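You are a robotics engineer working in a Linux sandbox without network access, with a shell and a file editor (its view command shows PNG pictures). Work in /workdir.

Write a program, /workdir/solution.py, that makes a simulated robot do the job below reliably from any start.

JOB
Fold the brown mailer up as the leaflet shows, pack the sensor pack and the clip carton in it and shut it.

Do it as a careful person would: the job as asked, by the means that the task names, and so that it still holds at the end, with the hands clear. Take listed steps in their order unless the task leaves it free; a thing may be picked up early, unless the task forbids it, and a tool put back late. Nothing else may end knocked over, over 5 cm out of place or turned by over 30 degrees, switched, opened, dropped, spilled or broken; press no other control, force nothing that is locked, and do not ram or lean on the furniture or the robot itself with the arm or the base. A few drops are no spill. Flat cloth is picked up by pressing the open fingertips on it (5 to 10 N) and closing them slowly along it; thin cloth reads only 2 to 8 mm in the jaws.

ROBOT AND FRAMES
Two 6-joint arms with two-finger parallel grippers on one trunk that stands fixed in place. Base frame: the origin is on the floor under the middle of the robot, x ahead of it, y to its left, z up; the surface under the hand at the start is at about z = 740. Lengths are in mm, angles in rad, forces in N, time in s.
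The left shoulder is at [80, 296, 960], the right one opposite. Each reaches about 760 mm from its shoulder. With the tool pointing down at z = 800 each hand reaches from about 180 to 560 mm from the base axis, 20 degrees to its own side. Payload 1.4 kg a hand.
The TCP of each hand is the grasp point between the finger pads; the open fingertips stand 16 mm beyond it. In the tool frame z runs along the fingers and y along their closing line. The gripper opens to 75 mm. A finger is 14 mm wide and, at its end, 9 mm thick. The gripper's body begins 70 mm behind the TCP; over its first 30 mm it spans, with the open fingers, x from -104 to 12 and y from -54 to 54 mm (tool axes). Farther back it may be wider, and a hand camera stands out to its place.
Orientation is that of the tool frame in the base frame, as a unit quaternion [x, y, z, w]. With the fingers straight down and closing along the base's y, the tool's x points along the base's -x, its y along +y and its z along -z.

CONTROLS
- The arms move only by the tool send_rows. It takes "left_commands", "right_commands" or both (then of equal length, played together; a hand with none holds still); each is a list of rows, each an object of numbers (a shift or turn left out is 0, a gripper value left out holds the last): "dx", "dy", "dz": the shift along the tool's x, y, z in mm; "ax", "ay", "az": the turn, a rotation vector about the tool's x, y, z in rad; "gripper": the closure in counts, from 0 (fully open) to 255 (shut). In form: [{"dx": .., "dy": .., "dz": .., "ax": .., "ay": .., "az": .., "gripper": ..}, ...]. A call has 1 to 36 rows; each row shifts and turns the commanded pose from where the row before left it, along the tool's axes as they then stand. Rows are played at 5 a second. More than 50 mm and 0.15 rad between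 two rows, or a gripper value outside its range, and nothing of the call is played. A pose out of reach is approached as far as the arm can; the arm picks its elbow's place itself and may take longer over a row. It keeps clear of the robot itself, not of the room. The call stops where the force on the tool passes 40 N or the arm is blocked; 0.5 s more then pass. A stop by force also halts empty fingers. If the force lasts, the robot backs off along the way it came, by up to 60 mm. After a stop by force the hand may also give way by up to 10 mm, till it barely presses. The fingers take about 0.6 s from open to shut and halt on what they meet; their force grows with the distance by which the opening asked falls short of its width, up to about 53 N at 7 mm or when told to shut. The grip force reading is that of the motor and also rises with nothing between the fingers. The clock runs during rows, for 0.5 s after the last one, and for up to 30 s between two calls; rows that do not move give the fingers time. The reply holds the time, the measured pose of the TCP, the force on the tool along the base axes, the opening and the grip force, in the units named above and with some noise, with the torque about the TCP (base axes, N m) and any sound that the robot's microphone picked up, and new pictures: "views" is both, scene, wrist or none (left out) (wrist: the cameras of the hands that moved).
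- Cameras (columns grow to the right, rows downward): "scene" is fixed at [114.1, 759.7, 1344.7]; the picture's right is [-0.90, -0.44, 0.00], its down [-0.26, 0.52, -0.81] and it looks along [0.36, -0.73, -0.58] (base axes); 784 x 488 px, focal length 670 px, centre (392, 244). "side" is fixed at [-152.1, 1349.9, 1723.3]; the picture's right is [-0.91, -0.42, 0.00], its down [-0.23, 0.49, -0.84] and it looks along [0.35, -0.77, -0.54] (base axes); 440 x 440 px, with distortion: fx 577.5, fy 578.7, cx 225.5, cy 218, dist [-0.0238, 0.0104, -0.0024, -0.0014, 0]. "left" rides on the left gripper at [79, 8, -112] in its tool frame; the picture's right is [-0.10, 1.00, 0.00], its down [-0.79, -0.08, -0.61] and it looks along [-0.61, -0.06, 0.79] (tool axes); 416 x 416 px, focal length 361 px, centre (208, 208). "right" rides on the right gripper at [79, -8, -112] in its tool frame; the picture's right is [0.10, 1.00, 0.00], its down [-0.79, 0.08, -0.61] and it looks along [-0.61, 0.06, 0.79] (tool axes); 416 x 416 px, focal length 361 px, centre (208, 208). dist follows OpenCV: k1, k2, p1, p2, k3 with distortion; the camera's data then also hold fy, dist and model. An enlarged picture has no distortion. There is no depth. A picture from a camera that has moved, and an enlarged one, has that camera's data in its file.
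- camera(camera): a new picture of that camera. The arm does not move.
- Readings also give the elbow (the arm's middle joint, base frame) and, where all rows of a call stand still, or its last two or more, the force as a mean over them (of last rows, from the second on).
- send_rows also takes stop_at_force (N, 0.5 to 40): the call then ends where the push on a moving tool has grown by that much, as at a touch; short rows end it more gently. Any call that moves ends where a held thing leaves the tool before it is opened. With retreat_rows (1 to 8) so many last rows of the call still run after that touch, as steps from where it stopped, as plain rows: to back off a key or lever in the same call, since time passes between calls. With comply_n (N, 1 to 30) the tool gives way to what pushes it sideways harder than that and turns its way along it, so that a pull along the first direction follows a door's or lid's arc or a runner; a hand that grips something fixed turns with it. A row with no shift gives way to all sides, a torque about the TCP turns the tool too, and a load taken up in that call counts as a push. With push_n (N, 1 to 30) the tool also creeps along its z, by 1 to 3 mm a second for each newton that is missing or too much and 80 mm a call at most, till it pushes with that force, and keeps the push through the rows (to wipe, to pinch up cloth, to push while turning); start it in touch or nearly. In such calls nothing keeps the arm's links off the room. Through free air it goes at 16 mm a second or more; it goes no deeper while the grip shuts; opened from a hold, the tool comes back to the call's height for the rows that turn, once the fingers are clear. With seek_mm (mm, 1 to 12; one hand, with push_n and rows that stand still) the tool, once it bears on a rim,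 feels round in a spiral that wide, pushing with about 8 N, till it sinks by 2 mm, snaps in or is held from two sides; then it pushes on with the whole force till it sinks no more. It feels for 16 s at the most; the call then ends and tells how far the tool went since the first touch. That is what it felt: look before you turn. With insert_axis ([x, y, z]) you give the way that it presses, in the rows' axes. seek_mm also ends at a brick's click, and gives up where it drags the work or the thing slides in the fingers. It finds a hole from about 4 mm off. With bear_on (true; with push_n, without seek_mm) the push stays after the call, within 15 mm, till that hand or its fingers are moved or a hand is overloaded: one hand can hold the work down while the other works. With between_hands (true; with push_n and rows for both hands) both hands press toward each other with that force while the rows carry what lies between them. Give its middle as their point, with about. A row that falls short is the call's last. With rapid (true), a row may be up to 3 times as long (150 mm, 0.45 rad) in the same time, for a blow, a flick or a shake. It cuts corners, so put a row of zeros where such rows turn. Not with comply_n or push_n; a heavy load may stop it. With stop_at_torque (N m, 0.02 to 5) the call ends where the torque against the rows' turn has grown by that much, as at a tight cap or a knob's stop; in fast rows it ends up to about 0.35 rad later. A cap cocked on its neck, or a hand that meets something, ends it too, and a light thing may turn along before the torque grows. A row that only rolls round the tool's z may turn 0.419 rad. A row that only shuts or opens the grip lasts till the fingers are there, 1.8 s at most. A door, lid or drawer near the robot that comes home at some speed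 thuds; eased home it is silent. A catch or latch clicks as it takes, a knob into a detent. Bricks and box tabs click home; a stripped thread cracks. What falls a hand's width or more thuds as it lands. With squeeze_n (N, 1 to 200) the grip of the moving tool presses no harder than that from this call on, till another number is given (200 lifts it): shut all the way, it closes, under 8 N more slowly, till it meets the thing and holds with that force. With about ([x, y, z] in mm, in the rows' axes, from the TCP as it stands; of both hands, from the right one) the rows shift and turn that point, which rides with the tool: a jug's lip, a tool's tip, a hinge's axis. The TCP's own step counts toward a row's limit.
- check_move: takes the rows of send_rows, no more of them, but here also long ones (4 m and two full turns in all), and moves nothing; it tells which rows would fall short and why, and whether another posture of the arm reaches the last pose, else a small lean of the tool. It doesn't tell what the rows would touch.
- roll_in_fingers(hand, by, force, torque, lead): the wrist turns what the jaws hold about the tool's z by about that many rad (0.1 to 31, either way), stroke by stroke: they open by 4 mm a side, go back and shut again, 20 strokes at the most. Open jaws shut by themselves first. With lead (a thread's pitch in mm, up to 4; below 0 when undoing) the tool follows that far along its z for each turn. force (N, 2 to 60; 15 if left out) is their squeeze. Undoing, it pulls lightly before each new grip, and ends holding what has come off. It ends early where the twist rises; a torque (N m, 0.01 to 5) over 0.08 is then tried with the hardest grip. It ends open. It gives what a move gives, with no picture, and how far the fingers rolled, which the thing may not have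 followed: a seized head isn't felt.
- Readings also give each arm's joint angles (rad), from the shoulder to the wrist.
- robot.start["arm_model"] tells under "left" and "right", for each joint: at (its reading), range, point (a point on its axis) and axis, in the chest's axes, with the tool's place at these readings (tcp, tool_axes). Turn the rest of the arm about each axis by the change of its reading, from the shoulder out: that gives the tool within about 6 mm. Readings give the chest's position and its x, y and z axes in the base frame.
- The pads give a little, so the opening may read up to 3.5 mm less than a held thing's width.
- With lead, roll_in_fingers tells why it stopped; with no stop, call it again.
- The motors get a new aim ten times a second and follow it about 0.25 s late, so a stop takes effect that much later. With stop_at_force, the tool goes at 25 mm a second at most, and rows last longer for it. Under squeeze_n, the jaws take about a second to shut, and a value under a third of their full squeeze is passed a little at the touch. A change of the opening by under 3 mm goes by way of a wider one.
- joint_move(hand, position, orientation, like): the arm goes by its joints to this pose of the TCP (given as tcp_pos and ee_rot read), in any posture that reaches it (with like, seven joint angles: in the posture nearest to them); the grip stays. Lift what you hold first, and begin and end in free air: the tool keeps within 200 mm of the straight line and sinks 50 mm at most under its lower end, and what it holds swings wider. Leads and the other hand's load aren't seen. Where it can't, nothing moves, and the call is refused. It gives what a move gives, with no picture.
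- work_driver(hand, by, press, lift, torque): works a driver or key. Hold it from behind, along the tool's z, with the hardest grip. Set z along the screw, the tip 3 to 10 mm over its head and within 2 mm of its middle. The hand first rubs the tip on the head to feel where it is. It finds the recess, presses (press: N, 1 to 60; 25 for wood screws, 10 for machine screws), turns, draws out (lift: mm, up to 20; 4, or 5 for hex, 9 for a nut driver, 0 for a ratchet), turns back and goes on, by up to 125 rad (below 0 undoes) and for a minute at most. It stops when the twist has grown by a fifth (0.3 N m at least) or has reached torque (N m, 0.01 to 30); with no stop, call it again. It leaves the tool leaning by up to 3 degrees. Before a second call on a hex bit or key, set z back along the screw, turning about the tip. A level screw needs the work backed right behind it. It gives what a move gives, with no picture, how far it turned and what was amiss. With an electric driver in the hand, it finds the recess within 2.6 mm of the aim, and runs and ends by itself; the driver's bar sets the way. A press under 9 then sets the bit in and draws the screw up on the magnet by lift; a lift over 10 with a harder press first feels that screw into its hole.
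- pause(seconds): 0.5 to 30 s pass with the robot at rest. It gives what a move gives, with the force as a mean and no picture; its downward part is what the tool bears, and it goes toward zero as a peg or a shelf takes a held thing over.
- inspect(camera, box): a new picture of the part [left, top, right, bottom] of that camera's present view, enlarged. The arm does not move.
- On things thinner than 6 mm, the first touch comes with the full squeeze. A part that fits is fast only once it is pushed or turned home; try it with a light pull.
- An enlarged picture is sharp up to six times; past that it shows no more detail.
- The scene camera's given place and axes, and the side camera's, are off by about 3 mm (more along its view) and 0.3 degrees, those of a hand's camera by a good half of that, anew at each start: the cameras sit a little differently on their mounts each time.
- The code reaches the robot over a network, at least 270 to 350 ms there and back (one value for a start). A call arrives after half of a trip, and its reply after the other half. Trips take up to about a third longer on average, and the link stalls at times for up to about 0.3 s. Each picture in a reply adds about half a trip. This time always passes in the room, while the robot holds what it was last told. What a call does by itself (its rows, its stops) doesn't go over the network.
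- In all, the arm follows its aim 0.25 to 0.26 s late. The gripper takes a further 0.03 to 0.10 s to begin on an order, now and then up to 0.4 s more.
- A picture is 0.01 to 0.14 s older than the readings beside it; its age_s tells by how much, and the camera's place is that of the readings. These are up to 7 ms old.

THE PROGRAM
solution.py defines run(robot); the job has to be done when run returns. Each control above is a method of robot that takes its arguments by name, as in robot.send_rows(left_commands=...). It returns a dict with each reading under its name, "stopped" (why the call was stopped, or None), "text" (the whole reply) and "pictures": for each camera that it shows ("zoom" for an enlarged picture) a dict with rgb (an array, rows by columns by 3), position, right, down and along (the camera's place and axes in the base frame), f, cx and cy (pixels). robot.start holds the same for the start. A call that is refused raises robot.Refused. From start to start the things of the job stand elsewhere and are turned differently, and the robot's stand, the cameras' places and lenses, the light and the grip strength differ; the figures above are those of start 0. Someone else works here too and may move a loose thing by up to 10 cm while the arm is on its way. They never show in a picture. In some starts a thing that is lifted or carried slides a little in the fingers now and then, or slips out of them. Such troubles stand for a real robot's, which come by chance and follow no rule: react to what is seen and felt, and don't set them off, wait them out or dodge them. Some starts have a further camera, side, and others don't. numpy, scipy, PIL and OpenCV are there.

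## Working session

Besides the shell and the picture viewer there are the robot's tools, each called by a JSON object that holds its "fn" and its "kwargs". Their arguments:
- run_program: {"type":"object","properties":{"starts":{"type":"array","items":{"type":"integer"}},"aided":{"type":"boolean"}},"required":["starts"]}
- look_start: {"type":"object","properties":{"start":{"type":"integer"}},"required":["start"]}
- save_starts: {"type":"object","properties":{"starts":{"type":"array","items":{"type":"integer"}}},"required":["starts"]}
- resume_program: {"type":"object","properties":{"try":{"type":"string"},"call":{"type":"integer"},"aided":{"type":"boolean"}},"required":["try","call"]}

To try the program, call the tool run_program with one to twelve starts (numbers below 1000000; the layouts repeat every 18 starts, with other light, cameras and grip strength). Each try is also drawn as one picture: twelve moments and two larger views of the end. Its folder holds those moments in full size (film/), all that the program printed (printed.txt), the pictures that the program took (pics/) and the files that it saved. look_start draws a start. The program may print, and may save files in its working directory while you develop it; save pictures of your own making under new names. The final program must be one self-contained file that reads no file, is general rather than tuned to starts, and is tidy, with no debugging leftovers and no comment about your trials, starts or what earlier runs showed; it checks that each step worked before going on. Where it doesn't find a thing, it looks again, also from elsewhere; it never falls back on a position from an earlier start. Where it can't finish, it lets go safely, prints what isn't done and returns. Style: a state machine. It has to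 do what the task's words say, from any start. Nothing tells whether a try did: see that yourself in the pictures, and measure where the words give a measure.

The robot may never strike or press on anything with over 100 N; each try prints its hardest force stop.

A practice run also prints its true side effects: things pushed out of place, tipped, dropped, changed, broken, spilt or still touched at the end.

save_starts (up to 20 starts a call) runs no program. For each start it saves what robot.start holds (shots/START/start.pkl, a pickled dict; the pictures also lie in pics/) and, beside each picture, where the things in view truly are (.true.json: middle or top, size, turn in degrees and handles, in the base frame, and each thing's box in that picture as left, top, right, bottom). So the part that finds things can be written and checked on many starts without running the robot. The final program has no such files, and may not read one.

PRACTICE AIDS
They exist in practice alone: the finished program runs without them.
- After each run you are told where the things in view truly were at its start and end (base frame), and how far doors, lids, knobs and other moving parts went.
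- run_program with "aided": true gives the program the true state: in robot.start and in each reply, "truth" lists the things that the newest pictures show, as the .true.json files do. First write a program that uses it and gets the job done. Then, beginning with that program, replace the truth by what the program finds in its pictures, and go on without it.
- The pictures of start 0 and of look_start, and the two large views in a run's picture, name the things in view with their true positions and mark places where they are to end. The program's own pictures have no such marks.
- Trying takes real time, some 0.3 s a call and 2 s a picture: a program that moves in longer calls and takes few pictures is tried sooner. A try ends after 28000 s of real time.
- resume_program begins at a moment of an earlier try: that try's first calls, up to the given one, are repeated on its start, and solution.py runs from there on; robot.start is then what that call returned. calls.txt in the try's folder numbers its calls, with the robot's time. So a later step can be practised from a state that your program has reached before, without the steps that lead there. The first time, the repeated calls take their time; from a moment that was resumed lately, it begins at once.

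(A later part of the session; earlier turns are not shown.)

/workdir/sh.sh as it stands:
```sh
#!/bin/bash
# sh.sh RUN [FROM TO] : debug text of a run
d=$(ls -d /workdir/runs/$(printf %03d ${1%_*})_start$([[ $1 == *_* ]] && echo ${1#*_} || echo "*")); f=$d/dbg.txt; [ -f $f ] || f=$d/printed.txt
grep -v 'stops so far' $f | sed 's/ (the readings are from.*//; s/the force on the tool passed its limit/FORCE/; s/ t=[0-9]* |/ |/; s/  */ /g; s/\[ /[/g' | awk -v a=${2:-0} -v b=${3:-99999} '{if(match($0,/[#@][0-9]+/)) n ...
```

{"fn": "run_program", "kwargs": {"starts": [56,57,58,59,60,62,64,65,69], "aided": true}}

```text
start 56: the program ran to its end; ended at 570 s after 233 calls; force stops 4, the hardest at 47 N; side effects: none; picture: runs/066_start56/film.png
truly, at the start (base frame, mm): brown mailer middle [440.0, 150.0, 741.0], turned -114.0 degrees; sensor pack middle [463.0, 444.0, 748.0], turned 76.0 degrees; brown mailer inside top [444.0, 148.0, 742.0], turned -114.0 degrees; clip carton middle [571.0, -158.0, 748.0], turned -128.0 degrees; brown mailer left front ear middle [409.0, 280.0, 741.0], turned to -0.0 degrees (shut 90.0, open 0.0); brown mailer left inner wall middle [511.0, 312.0, 741.0], turned to 0.0 degrees (shut 90.0, open 0.0); brown mailer left wall top middle [498.0, 284.0, 741.0], turned to 0.0 degrees (shut 90.0, open 0.0)
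truly, at the end (base frame, mm): brown mailer middle [442.0, 148.0, 741.0], turned -114.0 degrees; sensor pack middle [463.0, 444.0, 748.0], turned 76.0 degrees; brown mailer inside top [445.0, 146.0, 742.0], turned -114.0 degrees; clip carton middle [411.0, -405.0, 748.0], turned 180.0 degrees; brown mailer left front ear middle [412.0, 278.0, 748.0], turned to 0.0 degrees (shut 90.0, open 0.0); brown mailer front wall middle [367.0, 180.0, 748.0], turned to 13.8 degrees (shut 90.0, open 0.0); brown mailer left outer wall middle [488.0, 253.0, 741.0], turned to 0.0 degrees (shut 90.0, open 0.0); brown mailer left wall top middle [501.0, 281.0, 741.0], turned to -0.0 degrees (shut 90.0, open 0.0); brown mailer left inner wall middle [514.0, 309.0, 741.0], turned to -0.0 degrees (shut 90.0, open 0.0); brown mailer right front ear middle [325.0, 82.0, 748.0], turned to 0.1 degrees (shut 90.0, open 0.0); brown mailer left back ear middle [559.0, 212.0, 741.0], turned to 0.0 degrees (shut 90.0, open 0.0); brown mailer right outer wall middle [395.0, 42.0, 741.0], turned to 0.0 degrees (shut 90.0, open 0.0); brown mailer back wall middle [517.0, 114.0, 741.0], turned to 0.0 degrees (shut 90.0, open 0.0); brown mailer right inner wall middle [370.0, -14.0, 741.0], turned to -0.0 degrees (shut 90.0, open 0.0); brown mailer right wall top middle [382.0, 14.0, 741.0], turned to -0.0 degrees (shut 90.0, open 0.0); brown mailer right back ear middle [472.0, 17.0, 741.0], turned to 0.2 degrees (shut 90.0, open 0.0)
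truly, parts that move: brown mailer left front ear turns from 90 (shut) to 0 (open) degrees: -0 at the start, -0 to -0 on the way, 0 at the end; brown mailer left inner wall turns from 90 (shut) to 0 (open) degrees: 0 at the start, 0 to 0 on the way, -0 at the end; brown mailer left wall top turns from 90 (shut) to 0 (open) degrees: 0 at the start, 0 to 0 on the way, -0 at the end; brown mailer front wall turns from 90 (shut) to 0 (open) degrees: 0 at the start, 0 to 13.8 on the way, 13.8 at the end; brown mailer left outer wall turns from 90 (shut) to 0 (open) degrees: -0 at the start, -0 to 0.1 on the way, 0 at the end; brown mailer right front ear turns from 90 (shut) to 0 (open) degrees: -0 at the start, -0 to 0.1 on the way, 0.1 at the end; brown mailer left back ear turns from 90 (shut) to 0 (open) degrees: 0 at the start, 0 to 0 on the way, 0 at the end; brown mailer right outer wall turns from 90 (shut) to 0 (open) degrees: -0 at the start, -0 to 0.1 on the way, 0 at the end
END #233 t=569 cpu=26 real=5610..6037 | 441,144,-114 f=14

start 57: the program ran to its end; ended at 2135 s after 765 calls; force stops 1, the hardest at 40 N; side effects: none; picture: runs/066_start57/film.png
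truly, at the start (base frame, mm): brown mailer middle [380.0, -37.0, 741.0], turned -27.0 degrees; sensor pack middle [286.0, 257.0, 748.0], turned -133.0 degrees; brown mailer inside top [381.0, -33.0, 742.0], turned -27.0 degrees; clip carton middle [476.0, -292.0, 748.0], turned -150.0 degrees; brown mailer front wall middle [342.0, -110.0, 741.0], turned to 0.0 degrees (shut 90.0, open 0.0); brown mailer right front ear middle [438.0, -157.0, 741.0], turned to -0.0 degrees (shut 90.0, open 0.0); brown mailer left front ear middle [248.0, -60.0, 741.0], turned to -0.0 degrees (shut 90.0, open 0.0); brown mailer right outer wall middle [482.0, -89.0, 741.0], turned to -0.0 degrees (shut 90.0, open 0.0); brown mailer left inner wall middle [222.0, 44.0, 741.0], turned to 0.0 degrees (shut 90.0, open 0.0); brown mailer left wall top middle [249.0, 30.0, 741.0], turned to 0.0 degrees (shut 90.0, open 0.0); brown mailer left back ear middle [321.0, 84.0, 741.0], turned to 0.0 degrees (shut 90.0, open 0.0); brown mailer left outer wall middle [277.0, 16.0, 741.0], turned to -0.0 degrees (shut 90.0, open 0.0); brown mailer right wall top middle [510.0, -103.0, 741.0], turned to 0.0 degrees (shut 90.0, open 0.0); brown mailer right inner wall middle [537.0, -118.0, 741.0], turned to 0.0 degrees (shut 90.0, open 0.0); brown mailer left lid wing middle [367.0, 155.0, 741.0], turned to 0.0 degrees (shut 90.0, open 0.0); brown mailer back wall middle [417.0, 37.0, 741.0], turned to -0.0 degrees (shut 90.0, open 0.0)
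truly, at the end (base frame, mm): brown mailer right wall top middle [390.0, -88.0, 799.0], turned to 88.4 degrees (shut 90.0, open 0.0); brown mailer left wall top middle [396.0, 80.0, 799.0], turned to 91.1 degrees (shut 90.0, open 0.0); brown mailer right outer wall middle [390.0, -90.0, 770.0], turned to 89.5 degrees (shut 90.0, open 0.0); brown mailer right inner wall middle [390.0, -85.0, 771.0], turned to 90.8 degrees (shut 90.0, open 0.0); brown mailer left outer wall middle [396.0, 82.0, 770.0], turned to 89.5 degrees (shut 90.0, open 0.0); brown mailer left lid wing middle [395.0, 74.0, 775.0], turned to 89.0 degrees (shut 90.0, open 0.0); brown mailer left inner wall middle [396.0, 77.0, 770.0], turned to 88.2 degrees (shut 90.0, open 0.0); brown mailer lid middle [393.0, -4.0, 797.0], turned to 90.9 degrees (shut 90.0, open 0.0); brown mailer front wall middle [338.0, -2.0, 770.0], turned to 87.7 degrees (shut 90.0, open 0.0); brown mailer tuck flap middle [341.0, -2.0, 769.0], turned to 88.6 degrees (shut 90.0, open 0.0); brown mailer back wall middle [446.0, -6.0, 770.0], turned to 91.3 degrees (shut 90.0, open 0.0)
truly, parts that move: brown mailer front wall turns from 90 (shut) to 0 (open) degrees: 0 at the start, -34.4 to 146.5 on the way, 87.7 at the end; brown mailer right front ear turns from 90 (shut) to 0 (open) degrees: -0 at the start, -11.2 to 167.5 on the way, 89.5 at the end; brown mailer left front ear turns from 90 (shut) to 0 (open) degrees: -0 at the start, -11.2 to 165.9 on the way, 89.5 at the end; brown mailer right outer wall turns from 90 (shut) to 0 (open) degrees: -0 at the start, -2.1 to 90.5 on the way, 89.5 at the end; brown mailer left inner wall turns from 90 (shut) to 0 (open) degrees: 0 at the start, 0 to 108.4 on the way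, 88.2 at the end; brown mailer left wall top turns from 90 (shut) to 0 (open) degrees: 0 at the start, 0 to 102.9 on the way, 91.1 at the end; brown mailer left back ear turns from 90 (shut) to 0 (open) degrees: 0 at the start, -33.6 to 157.9 on the way, 89.5 at the end; brown mailer left outer wall turns from 90 (shut) to 0 (open) degrees: -0 at the start, -2.9 to 90.5 on the way, 89.5 at the end
END #765 t=2134 cpu=65 real=5607..7182 | 390,-1,-92 f=88 b=91 lid=91 tuck=89 wR=89 wL=89

start 58: the program ran to its end; ended at 2178 s after 786 calls; force stops 0; side effects: none; picture: runs/066_start58/film.png
truly, at the start (base frame, mm): brown mailer middle [412.0, 8.0, 741.0], turned -53.0 degrees; sensor pack middle [380.0, 341.0, 748.0], turned -115.0 degrees; brown mailer inside top [415.0, 10.0, 742.0], turned -53.0 degrees; clip carton middle [348.0, -199.0, 748.0], turned 160.0 degrees; brown mailer front wall middle [346.0, -42.0, 741.0], turned to 0.0 degrees (shut 90.0, open 0.0); brown mailer left back ear middle [411.0, 142.0, 741.0], turned to 0.0 degrees (shut 90.0, open 0.0); brown mailer left wall top middle [323.0, 124.0, 741.0], turned to 0.0 degrees (shut 90.0, open 0.0); brown mailer left inner wall middle [304.0, 149.0, 741.0], turned to 0.0 degrees (shut 90.0, open 0.0); brown mailer left outer wall middle [342.0, 99.0, 741.0], turned to -0.0 degrees (shut 90.0, open 0.0); brown mailer right front ear middle [412.0, -126.0, 741.0], turned to -0.0 degrees (shut 90.0, open 0.0); brown mailer left lid wing middle [483.0, 187.0, 741.0], turned to 0.0 degrees (shut 90.0, open 0.0); brown mailer left front ear middle [283.0, 44.0, 741.0], turned to -0.0 degrees (shut 90.0, open 0.0); brown mailer back wall middle [477.0, 58.0, 741.0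], turned to -0.0 degrees (shut 90.0, open 0.0); brown mailer right outer wall middle [481.0, -84.0, 741.0], turned to -0.0 degrees (shut 90.0, open 0.0); brown mailer right wall top middle [500.0, -109.0, 741.0], turned to 0.0 degrees (shut 90.0, open 0.0); brown mailer lid middle [542.0, 107.0, 741.0], turned to -0.0 degrees (shut 90.0, open 0.0)
truly, at the end (base frame, mm): brown mailer right wall top middle [387.0, -87.0, 799.0], turned to 87.5 degrees (shut 90.0, open 0.0); brown mailer left wall top middle [400.0, 80.0, 799.0], turned to 88.4 degrees (shut 90.0, open 0.0); brown mailer right outer wall middle [387.0, -89.0, 770.0], turned to 89.5 degrees (shut 90.0, open 0.0); brown mailer right inner wall middle [388.0, -84.0, 771.0], turned to 91.7 degrees (shut 90.0, open 0.0); brown mailer left outer wall middle [400.0, 83.0, 770.0], turned to 89.5 degrees (shut 90.0, open 0.0); brown mailer left inner wall middle [399.0, 77.0, 771.0], turned to 90.9 degrees (shut 90.0, open 0.0); brown mailer lid middle [393.0, -3.0, 797.0], turned to 90.9 degrees (shut 90.0, open 0.0); brown mailer front wall middle [339.0, 1.0, 770.0], turned to 88.1 degrees (shut 90.0, open 0.0); brown mailer tuck flap middle [342.0, 1.0, 769.0], turned to 88.6 degrees (shut 90.0, open 0.0); brown mailer back wall middle [446.0, -7.0, 770.0], turned to 91.3 degrees (shut 90.0, open 0.0)
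truly, parts that move: brown mailer front wall turns from 90 (shut) to 0 (open) degrees: 0 at the start, -37 to 147.5 on the way, 88.1 at the end; brown mailer left back ear turns from 90 (shut) to 0 (open) degrees: 0 at the start, -41.5 to 156.5 on the way, 89.5 at the end; brown mailer left wall top turns from 90 (shut) to 0 (open) degrees: 0 at the start, 0 to 100.6 on the way, 88.4 at the end; brown mailer left inner wall turns from 90 (shut) to 0 (open) degrees: 0 at the start, 0 to 106.4 on the way, 90.9 at the end; brown mailer left outer wall turns from 90 (shut) to 0 (open) degrees: -0 at the start, -3 to 89.8 on the way, 89.5 at the end; brown mailer right front ear turns from 90 (shut) to 0 (open) degrees: -0 at the start, -13.3 to 170 on the way, 89.5 at the end; brown mailer left lid wing turns from 90 (shut) to 0 (open) degrees: 0 at the start, -2 to 121.3 on the way, 89 at the end; brown mailer left front ear turns from 90 (shut) to 0 (open) degrees: -0 at the start, -13.3 to 162.7 on the way, 89.5 at the end
END #786 t=2177 cpu=66 real=5582..7166 | 392,-2,-94 f=88 b=91 lid=91 tuck=89 wR=89 wL=89

start 59: the program ran to its end; ended at 2173 s after 785 calls; force stops 0; side effects: none; picture: runs/066_start59/film.png
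truly, at the start (base frame, mm): brown mailer middle [372.0, -50.0, 741.0], turned -70.0 degrees; sensor pack middle [329.0, 347.0, 748.0], turned -22.0 degrees; brown mailer inside top [375.0, -49.0, 742.0], turned -70.0 degrees; clip carton middle [328.0, -361.0, 748.0], turned -117.0 degrees; brown mailer left inner wall middle [310.0, 116.0, 741.0], turned to 0.0 degrees (shut 90.0, open 0.0); brown mailer left wall top middle [321.0, 87.0, 741.0], turned to 0.0 degrees (shut 90.0, open 0.0); brown mailer left front ear middle [259.0, 22.0, 741.0], turned to -0.0 degrees (shut 90.0, open 0.0); brown mailer left outer wall middle [332.0, 58.0, 741.0], turned to -0.0 degrees (shut 90.0, open 0.0); brown mailer left back ear middle [410.0, 78.0, 741.0], turned to 0.0 degrees (shut 90.0, open 0.0); brown mailer front wall middle [294.0, -79.0, 741.0], turned to 0.0 degrees (shut 90.0, open 0.0); brown mailer back wall middle [449.0, -22.0, 741.0], turned to -0.0 degrees (shut 90.0, open 0.0); brown mailer left lid wing middle [492.0, 100.0, 741.0], turned to 0.0 degrees (shut 90.0, open 0.0); brown mailer lid middle [525.0, 7.0, 741.0], turned to -0.0 degrees (shut 90.0, open 0.0); brown mailer right front ear middle [333.0, -178.0, 741.0], turned to -0.0 degrees (shut 90.0, open 0.0); brown mailer right outer wall middle [411.0, -158.0, 741.0], turned to -0.0 degrees (shut 90.0, open 0.0); brown mailer right inner wall middle [433.0, -216.0, 741.0], turned to 0.0 degrees (shut 90.0, open 0.0)
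truly, at the end (base frame, mm): brown mailer right wall top middle [385.0, -89.0, 799.0], turned to 88.8 degrees (shut 90.0, open 0.0); brown mailer left wall top middle [396.0, 78.0, 799.0], turned to 90.6 degrees (shut 90.0, open 0.0); brown mailer right outer wall middle [385.0, -92.0, 770.0], turned to 89.5 degrees (shut 90.0, open 0.0); brown mailer right inner wall middle [385.0, -86.0, 771.0], turned to 90.5 degrees (shut 90.0, open 0.0); brown mailer right lid wing middle [386.0, -83.0, 775.0], turned to 89.0 degrees (shut 90.0, open 0.0); brown mailer left outer wall middle [396.0, 80.0, 770.0], turned to 89.5 degrees (shut 90.0, open 0.0); brown mailer left inner wall middle [396.0, 75.0, 770.0], turned to 88.7 degrees (shut 90.0, open 0.0); brown mailer lid middle [392.0, -6.0, 797.0], turned to 92.6 degrees (shut 90.0, open 0.0); brown mailer front wall middle [338.0, -2.0, 770.0], turned to 90.9 degrees (shut 90.0, open 0.0); brown mailer tuck flap middle [340.0, -2.0, 769.0], turned to 86.9 degrees (shut 90.0, open 0.0); brown mailer back wall middle [444.0, -9.0, 770.0], turned to 89.6 degrees (shut 90.0, open 0.0)
truly, parts that move: brown mailer left inner wall turns from 90 (shut) to 0 (open) degrees: 0 at the start, 0 to 107.1 on the way, 88.7 at the end; brown mailer left wall top turns from 90 (shut) to 0 (open) degrees: 0 at the start, 0 to 100.3 on the way, 90.6 at the end; brown mailer left front ear turns from 90 (shut) to 0 (open) degrees: -0 at the start, -10 to 166.2 on the way, 89.4 at the end; brown mailer left outer wall turns from 90 (shut) to 0 (open) degrees: -0 at the start, -2.8 to 89.9 on the way, 89.5 at the end; brown mailer left back ear turns from 90 (shut) to 0 (open) degrees: 0 at the start, -39.2 to 158.9 on the way, 89.4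 at the end; brown mailer front wall turns from 90 (shut) to 0 (open) degrees: 0 at the start, -31.1 to 145.9 on the way, 90.9 at the end; brown mailer back wall turns from 90 (shut) to 0 (open) degrees: -0 at the start, -0 to 152.7 on the way, 89.6 at the end; brown mailer left lid wing turns from 90 (shut) to 0 (open) degrees: 0 at the start, -2.1 to 121.5 on the way, 89 at the end
END #785 t=2172 cpu=65 real=5582..7175 | 389,-5,-94 f=91 b=90 lid=93 tuck=87 wR=89 wL=89

start 60: the program ran to its end; ended at 2055 s after 768 calls; force stops 0; side effects: none; picture: runs/066_start60/film.png
truly, at the start (base frame, mm): brown mailer middle [476.0, 143.0, 741.0], turned -163.0 degrees; sensor pack middle [477.0, 493.0, 748.0], turned 60.0 degrees; brown mailer inside top [477.0, 139.0, 742.0], turned -163.0 degrees; clip carton middle [556.0, -193.0, 748.0], turned -28.0 degrees; brown mailer right front ear middle [350.0, 190.0, 741.0], turned to -0.0 degrees (shut 90.0, open 0.0); brown mailer right outer wall middle [365.0, 110.0, 741.0], turned to -0.0 degrees (shut 90.0, open 0.0); brown mailer right wall top middle [335.0, 101.0, 741.0], turned to -0.0 degrees (shut 90.0, open 0.0); brown mailer front wall middle [452.0, 221.0, 741.0], turned to 0.0 degrees (shut 90.0, open 0.0); brown mailer right inner wall middle [306.0, 92.0, 741.0], turned to -0.0 degrees (shut 90.0, open 0.0); brown mailer right back ear middle [396.0, 35.0, 741.0], turned to 0.0 degrees (shut 90.0, open 0.0); brown mailer left front ear middle [555.0, 251.0, 741.0], turned to -0.0 degrees (shut 90.0, open 0.0); brown mailer back wall middle [499.0, 63.0, 741.0], turned to -0.0 degrees (shut 90.0, open 0.0); brown mailer left outer wall middle [586.0, 175.0, 741.0],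 turned to -0.0 degrees (shut 90.0, open 0.0); brown mailer right lid wing middle [428.0, -44.0, 741.0], turned to 0.0 degrees (shut 90.0, open 0.0); brown mailer left wall top middle [616.0, 184.0, 741.0], turned to 0.0 degrees (shut 90.0, open 0.0); brown mailer left back ear middle [601.0, 95.0, 741.0], turned to 0.0 degrees (shut 90.0, open 0.0)
truly, at the end (base frame, mm): brown mailer middle [419.0, 0.0, 741.0], turned -90.0 degrees; sensor pack middle [477.0, 493.0, 748.0], turned 60.0 degrees; brown mailer inside top [423.0, 0.0, 742.0], turned -90.0 degrees; clip carton middle [407.0, -411.0, 748.0], turned 0.0 degrees; brown mailer left inner wall middle [419.0, 177.0, 742.0], turned to 0.2 degrees (shut 90.0, open 0.0); brown mailer right wall top middle [419.0, -131.0, 780.0], turned to 56.7 degrees (shut 90.0, open 0.0); brown mailer right inner wall middle [419.0, -105.0, 796.0], turned to 56.2 degrees (shut 90.0, open 0.0); brown mailer left wall top middle [419.0, 146.0, 741.0], turned to 0.2 degrees (shut 90.0, open 0.0); brown mailer right outer wall middle [419.0, -109.0, 760.0], turned to 39.4 degrees (shut 90.0, open 0.0); brown mailer left front ear middle [388.0, 81.0, 770.0], turned to 95.8 degrees (shut 90.0, open 0.0); brown mailer left outer wall middle [419.0, 115.0, 741.0], turned to 0.3 degrees (shut 90.0, open 0.0); brown mailer right front ear middle [387.0, -80.0, 770.0], turned to 98.8 degrees (shut 90.0, open 0.0); brown mailer left back ear middle [453.0, 82.0, 771.0], turned to 91.9 degrees (shut 90.0, open 0.0); brown mailer left lid wing middle [523.0, 99.0, 830.0], turned to -1.2 degrees (shut 90.0, open 0.0); brown mailer right back ear middle [453.0, -82.0, 771.0], turned to 93.6 degrees (shut 90.0, open 0.0); brown mailer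 right lid wing middle [523.0, -100.0, 830.0], turned to -1.2 degrees (shut 90.0, open 0.0)
truly, parts that move: brown mailer right front ear turns from 90 (shut) to 0 (open) degrees: -0 at the start, -9.3 to 165.6 on the way, 98.8 at the end; brown mailer right outer wall turns from 90 (shut) to 0 (open) degrees: -0 at the start, -2.2 to 90.7 on the way, 39.4 at the end; brown mailer right wall top turns from 90 (shut) to 0 (open) degrees: -0 at the start, -0 to 102.6 on the way, 56.7 at the end; brown mailer front wall turns from 90 (shut) to 0 (open) degrees: 0 at the start, -39.3 to 145.6 on the way, 87 at the end; brown mailer right inner wall turns from 90 (shut) to 0 (open) degrees: -0 at the start, -0 to 107.4 on the way, 56.2 at the end; brown mailer right back ear turns from 90 (shut) to 0 (open) degrees: 0 at the start, -19.3 to 157.1 on the way, 93.6 at the end; brown mailer left front ear turns from 90 (shut) to 0 (open) degrees: -0 at the start, -9.3 to 162.2 on the way, 95.8 at the end; brown mailer back wall turns from 90 (shut) to 0 (open) degrees: -0 at the start, -0.1 to 152.4 on the way, 83.2 at the end
END #768 t=2054 cpu=91 real=5584..7086 | 419,0,-90 f=87 b=83 lid=-46 feR=99 beR=94 oR=39 tR=57 iR=56 feL=96 beL=92

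start 62: the program ran to its end; ended at 2180 s after 781 calls; force stops 1, the hardest at 40 N; side effects: none; picture: runs/066_start62/film.png
truly, at the start (base frame, mm): brown mailer middle [467.0, 21.0, 741.0], turned 70.0 degrees; sensor pack middle [490.0, 407.0, 748.0], turned -137.0 degrees; brown mailer inside top [463.0, 22.0, 742.0], turned 70.0 degrees; clip carton middle [410.0, -259.0, 748.0], turned -167.0 degrees; brown mailer left lid wing middle [278.0, -17.0, 741.0], turned to 0.0 degrees (shut 90.0, open 0.0); brown mailer left back ear middle [355.0, -53.0, 741.0], turned to 0.0 degrees (shut 90.0, open 0.0); brown mailer lid middle [312.0, 75.0, 741.0], turned to -0.0 degrees (shut 90.0, open 0.0); brown mailer left wall top middle [418.0, -117.0, 741.0], turned to 0.0 degrees (shut 90.0, open 0.0); brown mailer left inner wall middle [407.0, -146.0, 741.0], turned to 0.0 degrees (shut 90.0, open 0.0); brown mailer left outer wall middle [428.0, -88.0, 741.0], turned to -0.0 degrees (shut 90.0, open 0.0); brown mailer back wall middle [389.0, 48.0, 741.0], turned to -0.0 degrees (shut 90.0, open 0.0); brown mailer tuck flap middle [238.0, 102.0, 741.0], turned to -0.0 degrees (shut 90.0, open 0.0); brown mailer left front ear middle [507.0, -107.0, 741.0], turned to -0.0 degrees (shut 90.0, open 0.0); brown mailer right lid wing middle [344.0, 169.0, 741.0], turned to 0.0 degrees (shut 90.0, open 0.0); brown mailer right back ear middle [426.0, 148.0, 741.0], turned to 0.0 degrees (shut 90.0, open 0.0); brown mailer front wall middle [544.0, -7.0, 741.0], turned to 0.0 degrees (shut 90.0, open 0.0)
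truly, at the end (base frame, mm): brown mailer right wall top middle [381.0, -89.0, 799.0], turned to 88.3 degrees (shut 90.0, open 0.0); brown mailer right outer wall middle [381.0, -91.0, 770.0], turned to 89.5 degrees (shut 90.0, open 0.0); brown mailer left wall top middle [390.0, 78.0, 799.0], turned to 89.3 degrees (shut 90.0, open 0.0); brown mailer right inner wall middle [381.0, -86.0, 771.0], turned to 91.0 degrees (shut 90.0, open 0.0); brown mailer right lid wing middle [382.0, -83.0, 775.0], turned to 89.0 degrees (shut 90.0, open 0.0); brown mailer left outer wall middle [390.0, 80.0, 770.0], turned to 89.5 degrees (shut 90.0, open 0.0); brown mailer left inner wall middle [390.0, 75.0, 771.0], turned to 90.0 degrees (shut 90.0, open 0.0); brown mailer lid middle [387.0, -6.0, 797.0], turned to 92.1 degrees (shut 90.0, open 0.0); brown mailer front wall middle [332.0, -3.0, 770.0], turned to 90.5 degrees (shut 90.0, open 0.0); brown mailer tuck flap middle [334.0, -3.0, 769.0], turned to 87.4 degrees (shut 90.0, open 0.0); brown mailer back wall middle [439.0, -8.0, 770.0], turned to 90.0 degrees (shut 90.0, open 0.0)
truly, parts that move: brown mailer left lid wing turns from 90 (shut) to 0 (open) degrees: 0 at the start, -2.3 to 120.3 on the way, 89 at the end; brown mailer left back ear turns from 90 (shut) to 0 (open) degrees: 0 at the start, -36.6 to 157.5 on the way, 89.4 at the end; brown mailer lid turns from 90 (shut) to 0 (open) degrees: -0 at the start, -80.3 to 98 on the way, 92.1 at the end; brown mailer left wall top turns from 90 (shut) to 0 (open) degrees: 0 at the start, -0.1 to 102.9 on the way, 89.3 at the end; brown mailer left inner wall turns from 90 (shut) to 0 (open) degrees: 0 at the start, 0 to 107.1 on the way, 90 at the end;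 brown mailer left outer wall turns from 90 (shut) to 0 (open) degrees: -0 at the start, -2.8 to 90.5 on the way, 89.5 at the end; brown mailer back wall turns from 90 (shut) to 0 (open) degrees: -0 at the start, -0 to 152.1 on the way, 90 at the end; brown mailer tuck flap turns from 90 (shut) to 0 (open) degrees: -0 at the start, -4.4 to 109.2 on the way, 87.4 at the end
END #781 t=2178 cpu=70 real=5610..7208 | 386,-7,-93 f=90 b=90 lid=92 tuck=87 wR=89 wL=89

start 64: the program ran to its end; ended at 1859 s after 707 calls; force stops 0; side effects: none; picture: runs/066_start64/film.png
truly, at the start (base frame, mm): brown mailer middle [301.0, -117.0, 741.0], turned -141.0 degrees; sensor pack middle [283.0, 207.0, 748.0], turned 130.0 degrees; brown mailer inside top [303.0, -120.0, 742.0], turned -141.0 degrees; clip carton middle [253.0, -397.0, 748.0], turned -94.0 degrees; brown mailer left front ear middle [332.0, 14.0, 741.0], turned to -0.0 degrees (shut 90.0, open 0.0); brown mailer front wall middle [249.0, -53.0, 741.0], turned to 0.0 degrees (shut 90.0, open 0.0); brown mailer right back ear middle [270.0, -247.0, 741.0], turned to 0.0 degrees (shut 90.0, open 0.0); brown mailer right lid wing middle [329.0, -307.0, 741.0], turned to 0.0 degrees (shut 90.0, open 0.0); brown mailer back wall middle [353.0, -181.0, 741.0], turned to -0.0 degrees (shut 90.0, open 0.0); brown mailer left outer wall middle [390.0, -44.0, 741.0], turned to -0.0 degrees (shut 90.0, open 0.0); brown mailer lid middle [405.0, -243.0, 741.0], turned to -0.0 degrees (shut 90.0, open 0.0); brown mailer right outer wall middle [212.0, -190.0, 741.0], turned to -0.0 degrees (shut 90.0, open 0.0); brown mailer right wall top middle [188.0, -209.0, 741.0], turned to -0.0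 degrees (shut 90.0, open 0.0); brown mailer left wall top middle [414.0, -24.0, 741.0], turned to 0.0 degrees (shut 90.0, open 0.0); brown mailer right inner wall middle [164.0, -229.0, 741.0], turned to 0.0 degrees (shut 90.0, open 0.0); brown mailer left inner wall middle [438.0, -4.0, 741.0], turned to 0.0 degrees (shut 90.0, open 0.0)
truly, at the end (base frame, mm): brown mailer middle [414.0, -2.0, 741.0], turned -90.0 degrees; sensor pack middle [405.0, 410.0, 748.0], turned -180.0 degrees; brown mailer inside top [418.0, -2.0, 742.0], turned -90.0 degrees; clip carton middle [253.0, -397.0, 748.0], turned -94.0 degrees; brown mailer left wall top middle [414.0, 121.0, 787.0], turned to 48.5 degrees (shut 90.0, open 0.0); brown mailer left inner wall middle [414.0, 95.0, 801.0], turned to 58.0 degrees (shut 90.0, open 0.0); brown mailer right wall top middle [413.0, -86.0, 799.0], turned to 89.5 degrees (shut 90.0, open 0.0); brown mailer left outer wall middle [414.0, 103.0, 763.0], turned to 49.2 degrees (shut 90.0, open 0.0); brown mailer right outer wall middle [413.0, -88.0, 770.0], turned to 89.5 degrees (shut 90.0, open 0.0); brown mailer left front ear middle [383.0, 77.0, 769.0], turned to 101.0 degrees (shut 90.0, open 0.0); brown mailer right lid wing middle [503.0, -101.0, 838.0], turned to -1.0 degrees (shut 90.0, open 0.0); brown mailer right inner wall middle [413.0, -83.0, 771.0], turned to 89.8 degrees (shut 90.0, open 0.0); brown mailer left lid wing middle [503.0, 97.0, 839.0], turned to 0.8 degrees (shut 90.0, open 0.0); brown mailer left back ear middle [444.0, 80.0, 768.0], turned to 92.7 degrees (shut 90.0, open 0.0); brown mailer front wall middle [360.0, -2.0, 770.0], turned to 89.1 degrees (shut 90.0, open 0.0); brown mailer lid middle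 [502.0, -2.0, 838.0], turned to -42.8 degrees (shut 90.0, open 0.0)
truly, parts that move: brown mailer left front ear turns from 90 (shut) to 0 (open) degrees: -0 at the start, -13 to 169.6 on the way, 101 at the end; brown mailer front wall turns from 90 (shut) to 0 (open) degrees: 0 at the start, -40.2 to 147.3 on the way, 89.1 at the end; brown mailer right back ear turns from 90 (shut) to 0 (open) degrees: 0 at the start, -18.4 to 159.4 on the way, 89.5 at the end; brown mailer right lid wing turns from 90 (shut) to 0 (open) degrees: 0 at the start, -1.4 to 2.3 on the way, -1 at the end; brown mailer back wall turns from 90 (shut) to 0 (open) degrees: -0 at the start, -0 to 152.1 on the way, 90.3 at the end; brown mailer left outer wall turns from 90 (shut) to 0 (open) degrees: -0 at the start, -2.4 to 90.5 on the way, 49.2 at the end; brown mailer lid turns from 90 (shut) to 0 (open) degrees: -0 at the start, -80.8 to 10 on the way, -42.8 at the end; brown mailer right outer wall turns from 90 (shut) to 0 (open) degrees: -0 at the start, -2.7 to 90.5 on the way, 89.5 at the end
END #707 t=1857 cpu=63 real=5584..7014 | 414,-2,-90 f=89 b=90 lid=-43 feL=101 beL=93 oL=49 tL=48 iL=58

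start 65: the program ran to its end; ended at 2033 s after 758 calls; force stops 1, the hardest at 40 N; side effects: none; picture: runs/066_start65/film.png
truly, at the start (base frame, mm): brown mailer middle [470.0, 210.0, 741.0], turned 110.0 degrees; sensor pack middle [510.0, 458.0, 748.0], turned 139.0 degrees; brown mailer inside top [466.0, 208.0, 742.0], turned 110.0 degrees; clip carton middle [485.0, -260.0, 748.0], turned -100.0 degrees; brown mailer right inner wall middle [411.0, 377.0, 741.0], turned to 0.0 degrees (shut 90.0, open 0.0); brown mailer right wall top middle [421.0, 347.0, 741.0], turned to 0.0 degrees (shut 90.0, open 0.0); brown mailer right back ear middle [358.0, 283.0, 741.0], turned to 0.0 degrees (shut 90.0, open 0.0); brown mailer right outer wall middle [431.0, 318.0, 741.0], turned to -0.0 degrees (shut 90.0, open 0.0); brown mailer right lid wing middle [281.0, 247.0, 741.0], turned to 0.0 degrees (shut 90.0, open 0.0); brown mailer right front ear middle [510.0, 338.0, 741.0], turned to -0.0 degrees (shut 90.0, open 0.0)
truly, at the end (base frame, mm): brown mailer middle [421.0, 41.0, 741.0], turned -93.0 degrees; sensor pack middle [510.0, 458.0, 748.0], turned 139.0 degrees; brown mailer inside top [425.0, 41.0, 742.0], turned -93.0 degrees; clip carton middle [415.0, -412.0, 748.0], turned 1.0 degrees; brown mailer left inner wall middle [432.0, 218.0, 741.0], turned to -0.1 degrees (shut 90.0, open 0.0); brown mailer left wall top middle [430.0, 187.0, 741.0], turned to -0.1 degrees (shut 90.0, open 0.0); brown mailer left front ear middle [389.0, 124.0, 773.0], turned to 96.4 degrees (shut 90.0, open 0.0); brown mailer left outer wall middle [428.0, 156.0, 741.0], turned to 0.2 degrees (shut 90.0, open 0.0); brown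 mailer left back ear middle [463.0, 124.0, 773.0], turned to 86.2 degrees (shut 90.0, open 0.0); brown mailer right wall top middle [413.0, -92.0, 777.0], turned to 31.8 degrees (shut 90.0, open 0.0); brown mailer right inner wall middle [414.0, -77.0, 802.0], turned to 58.6 degrees (shut 90.0, open 0.0); brown mailer left lid wing middle [539.0, 133.0, 825.0], turned to -1.2 degrees (shut 90.0, open 0.0); brown mailer front wall middle [361.0, 45.0, 769.0], turned to 77.0 degrees (shut 90.0, open 0.0); brown mailer right outer wall middle [414.0, -68.0, 758.0], turned to 35.5 degrees (shut 90.0, open 0.0); brown mailer right front ear middle [379.0, -41.0, 773.0], turned to 86.9 degrees (shut 90.0, open 0.0); brown mailer right lid wing middle [527.0, -64.0, 825.0], turned to -1.0 degrees (shut 90.0, open 0.0)
truly, parts that move: brown mailer right inner wall turns from 90 (shut) to 0 (open) degrees: 0 at the start, -0.1 to 112.7 on the way, 58.6 at the end; brown mailer right wall top turns from 90 (shut) to 0 (open) degrees: 0 at the start, -0.1 to 125.1 on the way, 31.8 at the end; brown mailer right back ear turns from 90 (shut) to 0 (open) degrees: 0 at the start, -42.3 to 160.9 on the way, 96 at the end; brown mailer right outer wall turns from 90 (shut) to 0 (open) degrees: -0 at the start, -2.6 to 90.8 on the way, 35.5 at the end; brown mailer right lid wing turns from 90 (shut) to 0 (open) degrees: 0 at the start, -1.4 to 0.7 on the way, -1 at the end; brown mailer right front ear turns from 90 (shut) to 0 (open) degrees: -0 at the start, -10.4 to 165.4 on the way, 86.9 at the end; brown mailer back wall turns from 90 (shut) to 0 (open) degrees: -0 at the start, -0 to 153.4 on the way, 77.6 at the end; brown mailer lid turns from 90 (shut) to 0 (open) degrees: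 -0 at the start, -81.9 to 6.1 on the way, -46.1 at the end
END #758 t=2032 cpu=75 real=5611..7079 | 416,43,-93 f=77 b=78 lid=-46 feR=87 beR=96 oR=36 tR=32 iR=59 feL=96 beL=86

start 69: the program ran to its end; ended at 2197 s after 821 calls; force stops 1, the hardest at 40 N; side effects: none; picture: runs/066_start69/film.png
truly, at the start (base frame, mm): brown mailer middle [326.0, 162.0, 741.0], turned -106.0 degrees; sensor pack middle [505.0, 366.0, 748.0], turned -17.0 degrees; brown mailer inside top [330.0, 161.0, 742.0], turned -106.0 degrees; clip carton middle [350.0, -263.0, 748.0], turned -56.0 degrees; brown mailer left front ear middle [278.0, 287.0, 741.0], turned to -0.0 degrees (shut 90.0, open 0.0); brown mailer left inner wall middle [375.0, 332.0, 741.0], turned to 0.0 degrees (shut 90.0, open 0.0); brown mailer left wall top middle [366.0, 302.0, 741.0], turned to 0.0 degrees (shut 90.0, open 0.0); brown mailer left outer wall middle [358.0, 272.0, 741.0], turned to -0.0 degrees (shut 90.0, open 0.0); brown mailer front wall middle [247.0, 184.0, 741.0], turned to 0.0 degrees (shut 90.0, open 0.0); brown mailer left back ear middle [433.0, 242.0, 741.0], turned to 0.0 degrees (shut 90.0, open 0.0)
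truly, at the end (base frame, mm): brown mailer middle [421.0, 2.0, 741.0], turned -90.0 degrees; sensor pack middle [495.0, 462.0, 748.0], turned 0.0 degrees; brown mailer inside top [425.0, 2.0, 742.0], turned -90.0 degrees; clip carton middle [412.0, -405.0, 748.0], turned 0.0 degrees; brown mailer left inner wall middle [422.0, 179.0, 741.0], turned to -0.1 degrees (shut 90.0, open 0.0); brown mailer left wall top middle [422.0, 148.0, 741.0], turned to 0.1 degrees (shut 90.0, open 0.0); brown mailer right inner wall middle [420.0, -75.0, 820.0], turned to 38.2 degrees (shut 90.0, open 0.0); brown mailer right front ear middle [379.0, -77.0, 775.0], turned to 99.5 degrees (shut 90.0, open 0.0); brown mailer left front ear middle [380.0, 83.0, 775.0], turned to 96.8 degrees (shut 90.0, open 0.0); brown mailer right outer wall middle [420.0, -91.0, 769.0], turned to 75.6 degrees (shut 90.0, open 0.0); brown mailer left outer wall middle [422.0, 117.0, 741.0], turned to 0.3 degrees (shut 90.0, open 0.0); brown mailer right back ear middle [467.0, -79.0, 776.0], turned to 96.8 degrees (shut 90.0, open 0.0); brown mailer left back ear middle [468.0, 84.0, 776.0], turned to 93.3 degrees (shut 90.0, open 0.0); brown mailer right lid wing middle [554.0, -98.0, 806.0], turned to -1.1 degrees (shut 90.0, open 0.0); brown mailer left lid wing middle [555.0, 100.0, 806.0], turned to -1.2 degrees (shut 90.0, open 0.0); brown mailer front wall middle [357.0, 2.0, 768.0], turned to 69.4 degrees (shut 90.0, open 0.0)
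truly, parts that move: brown mailer left front ear turns from 90 (shut) to 0 (open) degrees: -0 at the start, -7.7 to 164.6 on the way, 96.8 at the end; brown mailer left inner wall turns from 90 (shut) to 0 (open) degrees: 0 at the start, -0.3 to 0 on the way, -0.1 at the end; brown mailer left wall top turns from 90 (shut) to 0 (open) degrees: 0 at the start, 0 to 1.3 on the way, 0.1 at the end; brown mailer left outer wall turns from 90 (shut) to 0 (open) degrees: -0 at the start, -2.2 to 1.8 on the way, 0.3 at the end; brown mailer front wall turns from 90 (shut) to 0 (open) degrees: 0 at the start, -36.9 to 144.8 on the way, 69.4 at the end; brown mailer left back ear turns from 90 (shut) to 0 (open) degrees: 0 at the start, -36.8 to 161.1 on the way, 93.3 at the end; brown mailer back wall turns from 90 (shut) to 0 (open) degrees: -0 at the start, -0 to 152.2 on the way, 60.6 at the end; brown mailer left lid wing turns from 90 (shut) to 0 (open) degrees: 0 at the start, -2.7 to 1.7 on the way, -1.2 at the end
END #821 t=2195 cpu=82 real=5634..7195 | 420,-0,-90 f=69 b=61 lid=-44 feR=100 beR=97 oR=76 tR=28 iR=38 feL=97 beL=93
```

```bash
cd /workdir; W=175 ./sh.sh 66_56 130 240; echo; W=175 ./sh.sh 66_60 470 600 | cut -c1-175
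```

```text
 >>#131 stopped in row 3 (left hand): FORCE at 42 N
raise front wall: the arm was stopped: stopped in row 3 (left hand): FORCE at 42 N
@152 RAISE FRONT WALL | 441,144,-114 f=14
 #152 plan left -35 [35, 90, 0] 33 50 
 #152 plan right 35 [18, 90, -20] 24 21 
 >>#158 stopped in row 4 (left hand): FORCE at 42 N
raise front wall: the arm was stopped: stopped in row 4 (left hand): FORCE at 42 N
@179 RAISE FRONT WALL | 441,144,-114 f=14
 #179 plan left -35 [35, 90, 0] 33 50 
 #179 plan right 35 [18, 90, -20] 24 21 
 >>#185 stopped in row 4 (left hand): FORCE at 47 N
raise front wall: the arm was stopped: stopped in row 4 (left hand): FORCE at 47 N
@206 RAISE FRONT WALL | 441,144,-114 f=14
 #206 plan left -35 [35, 90, 0] 33 50 
 #206 plan right 35 [18, 90, -20] 24 21 
 >>#212 stopped in row 3 (left hand): FORCE at 40 N
raise front wall: the arm was stopped: stopped in row 3 (left hand): FORCE at 40 N
@233 RAISE FRONT WALL | 441,144,-114 f=14
END #233 t=569 cpu=26 real=5610..6037 | 441,144,-114 f=14

 #474 up [85. 1.7 46. ] err[1. 1.7 3. ] F[2.5 1.2 -0.5] g72 | 423,10,-91 f=87 b=81 lid=-47 feR=94 beR=92 oR=91 tR=54 iR=54 feL=96 beL=97
 #476 ear holder 30 
 #478 back [-57.4 6.4 36.5] err[-4.2 -2.2 -10.1] F[1.2 0.5 0. ] g0 | 426,39,-94 f=87 b=83 lid=-46 feR=95 beR=92 oR=60 tR=54 iR=54 feL=96 beL=94
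 #482 over [95.5 7.6 61.3] err[-19.5 8. 39.3] F[-0.8 -0.1 13.2] g20 | 426,47,-96 f=87 b=87 lid=-46 feR=102 beR=124 oR=68 tR=62 iR=51 feL=96 beL=94
 #483 squeezed [107.9 7.5 56.8] err[-9.4 9.6 34.8] F[1.2 -1.1 11.4] g0 | 428,49,-96 f=87 b=85 lid=-46 feR=92 beR=84 oR=53 tR=76 iR=37 feL=96 beL=94 z747.0 t4
 #489 squeezed [132.5 19.7 59.4] err[-2.2 -1.9 2.6] F[-2.7 1.4 0.2] g0 | 443,76,-107 f=87 b=81 lid=-45 feR=92 beR=81 oR=19 tR=57 iR=56 feL=96 beL=93
 #495 squeezed [144.7 16. 60.7] err[0.6 0.1 1.3] F[-0.7 -0.5 0.9] g0 | 450,86,-107 f=87 b=79 lid=-44 feR=92 beR=81 oR=26 tR=57 iR=56 feL=96 beL=93
 fit q0.88 err [-0.5 -1. ] 0.2 feR-6
@533 CARRY TO PACK | 450,86,-107 f=87 b=79 lid=-44 feR=92 beR=81 oR=26 tR=57 iR=56 feL=96 beL=93
 #533 carry left [-40, 0, 0] 11.8 
 #538 pinched [-39.2 -52.2 31.2] err[2.7 -0.5 0.2] F[-0.9 -5. 0.2] g2 | 447,86,-107 f=88 b=77 lid=-43 feR=92 beR=81 oR=26 tR=57 iR=56 feL=96 beL=93 z743.0 t2
@555 SQUARE WALLS R | 419,0,-90 f=87 b=77 lid=-43 feR=92 beR=81 oR=26 tR=57 iR=56 feL=96 beL=93
 #557 back [86.9 11.9 45.4] err[-0.8 -2.7 -1.3] F[-0.6 0.2 2.1] g0 | 419,0,-90 f=87 b=91 lid=-47 feR=92 beR=80 oR=4 tR=56 iR=56 feL=96 beL=93
@572 ROLL SIDE R | 419,0,-90 f=87 b=83 lid=-46 feR=92 beR=80 oR=15 tR=56 iR=56 feL=96 beL=93
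 #579 up [85.1 -0.7 43.1] err[1.1 -0.7 0.1] F[2.7 -0.5 -0.5] g72 | 419,1,-90 f=87 b=85 lid=-46 feR=92 beR=91 oR=90 tR=56 iR=56 feL=96 beL=94
 #581 ear holder 30 
 #583 back [-56. 6. 38.2] err[-2.9 -3.5 -8.4] F[0.2 0.4 0. ] g0 | 419,31,-95 f=87 b=81 lid=-46 feR=92 beR=90 oR=56 tR=56 iR=55 feL=96 beL=94 z748.0 t7
 #587 over [95.3 6.7 61.4] err[-24.6 8.3 39.4] F[-0.7 0.4 12.9] g20 | 421,43,-94 f=87 b=88 lid=-46 feR=95 beR=115 oR=69 tR=60 iR=53 feL=96 beL=93 z742.0 t1
 #588 squeezed [106.1 6.6 58.1] err[-16.9 10. 36.1] F[0.7 -1.7 11.1] g0 | 423,46,-94 f=87 b=86 lid=-46 feR=86 beR=85 oR=57 tR=73 iR=40 feL=96 beL=93 z747.0 t4
 #594 squeezed [132. 22.6 58.5] err[-0.8 -2.5 0.4] F[0.1 0.3 0.4] g0 | 437,74,-107 f=87 b=82 lid=-46 feR=86 beR=81 oR=18 tR=57 iR=56 feL=96 beL=93
 #600 squeezed [145.7 16.5 56.8] err[-2.7 -0.7 -1.6] F[-0.5 0.5 0.1] g0 | 447,88,-107 f=87 b=78 lid=-44 feR=86 beR=81 oR=25 tR=57 iR=56 feL=96 beL=93
```

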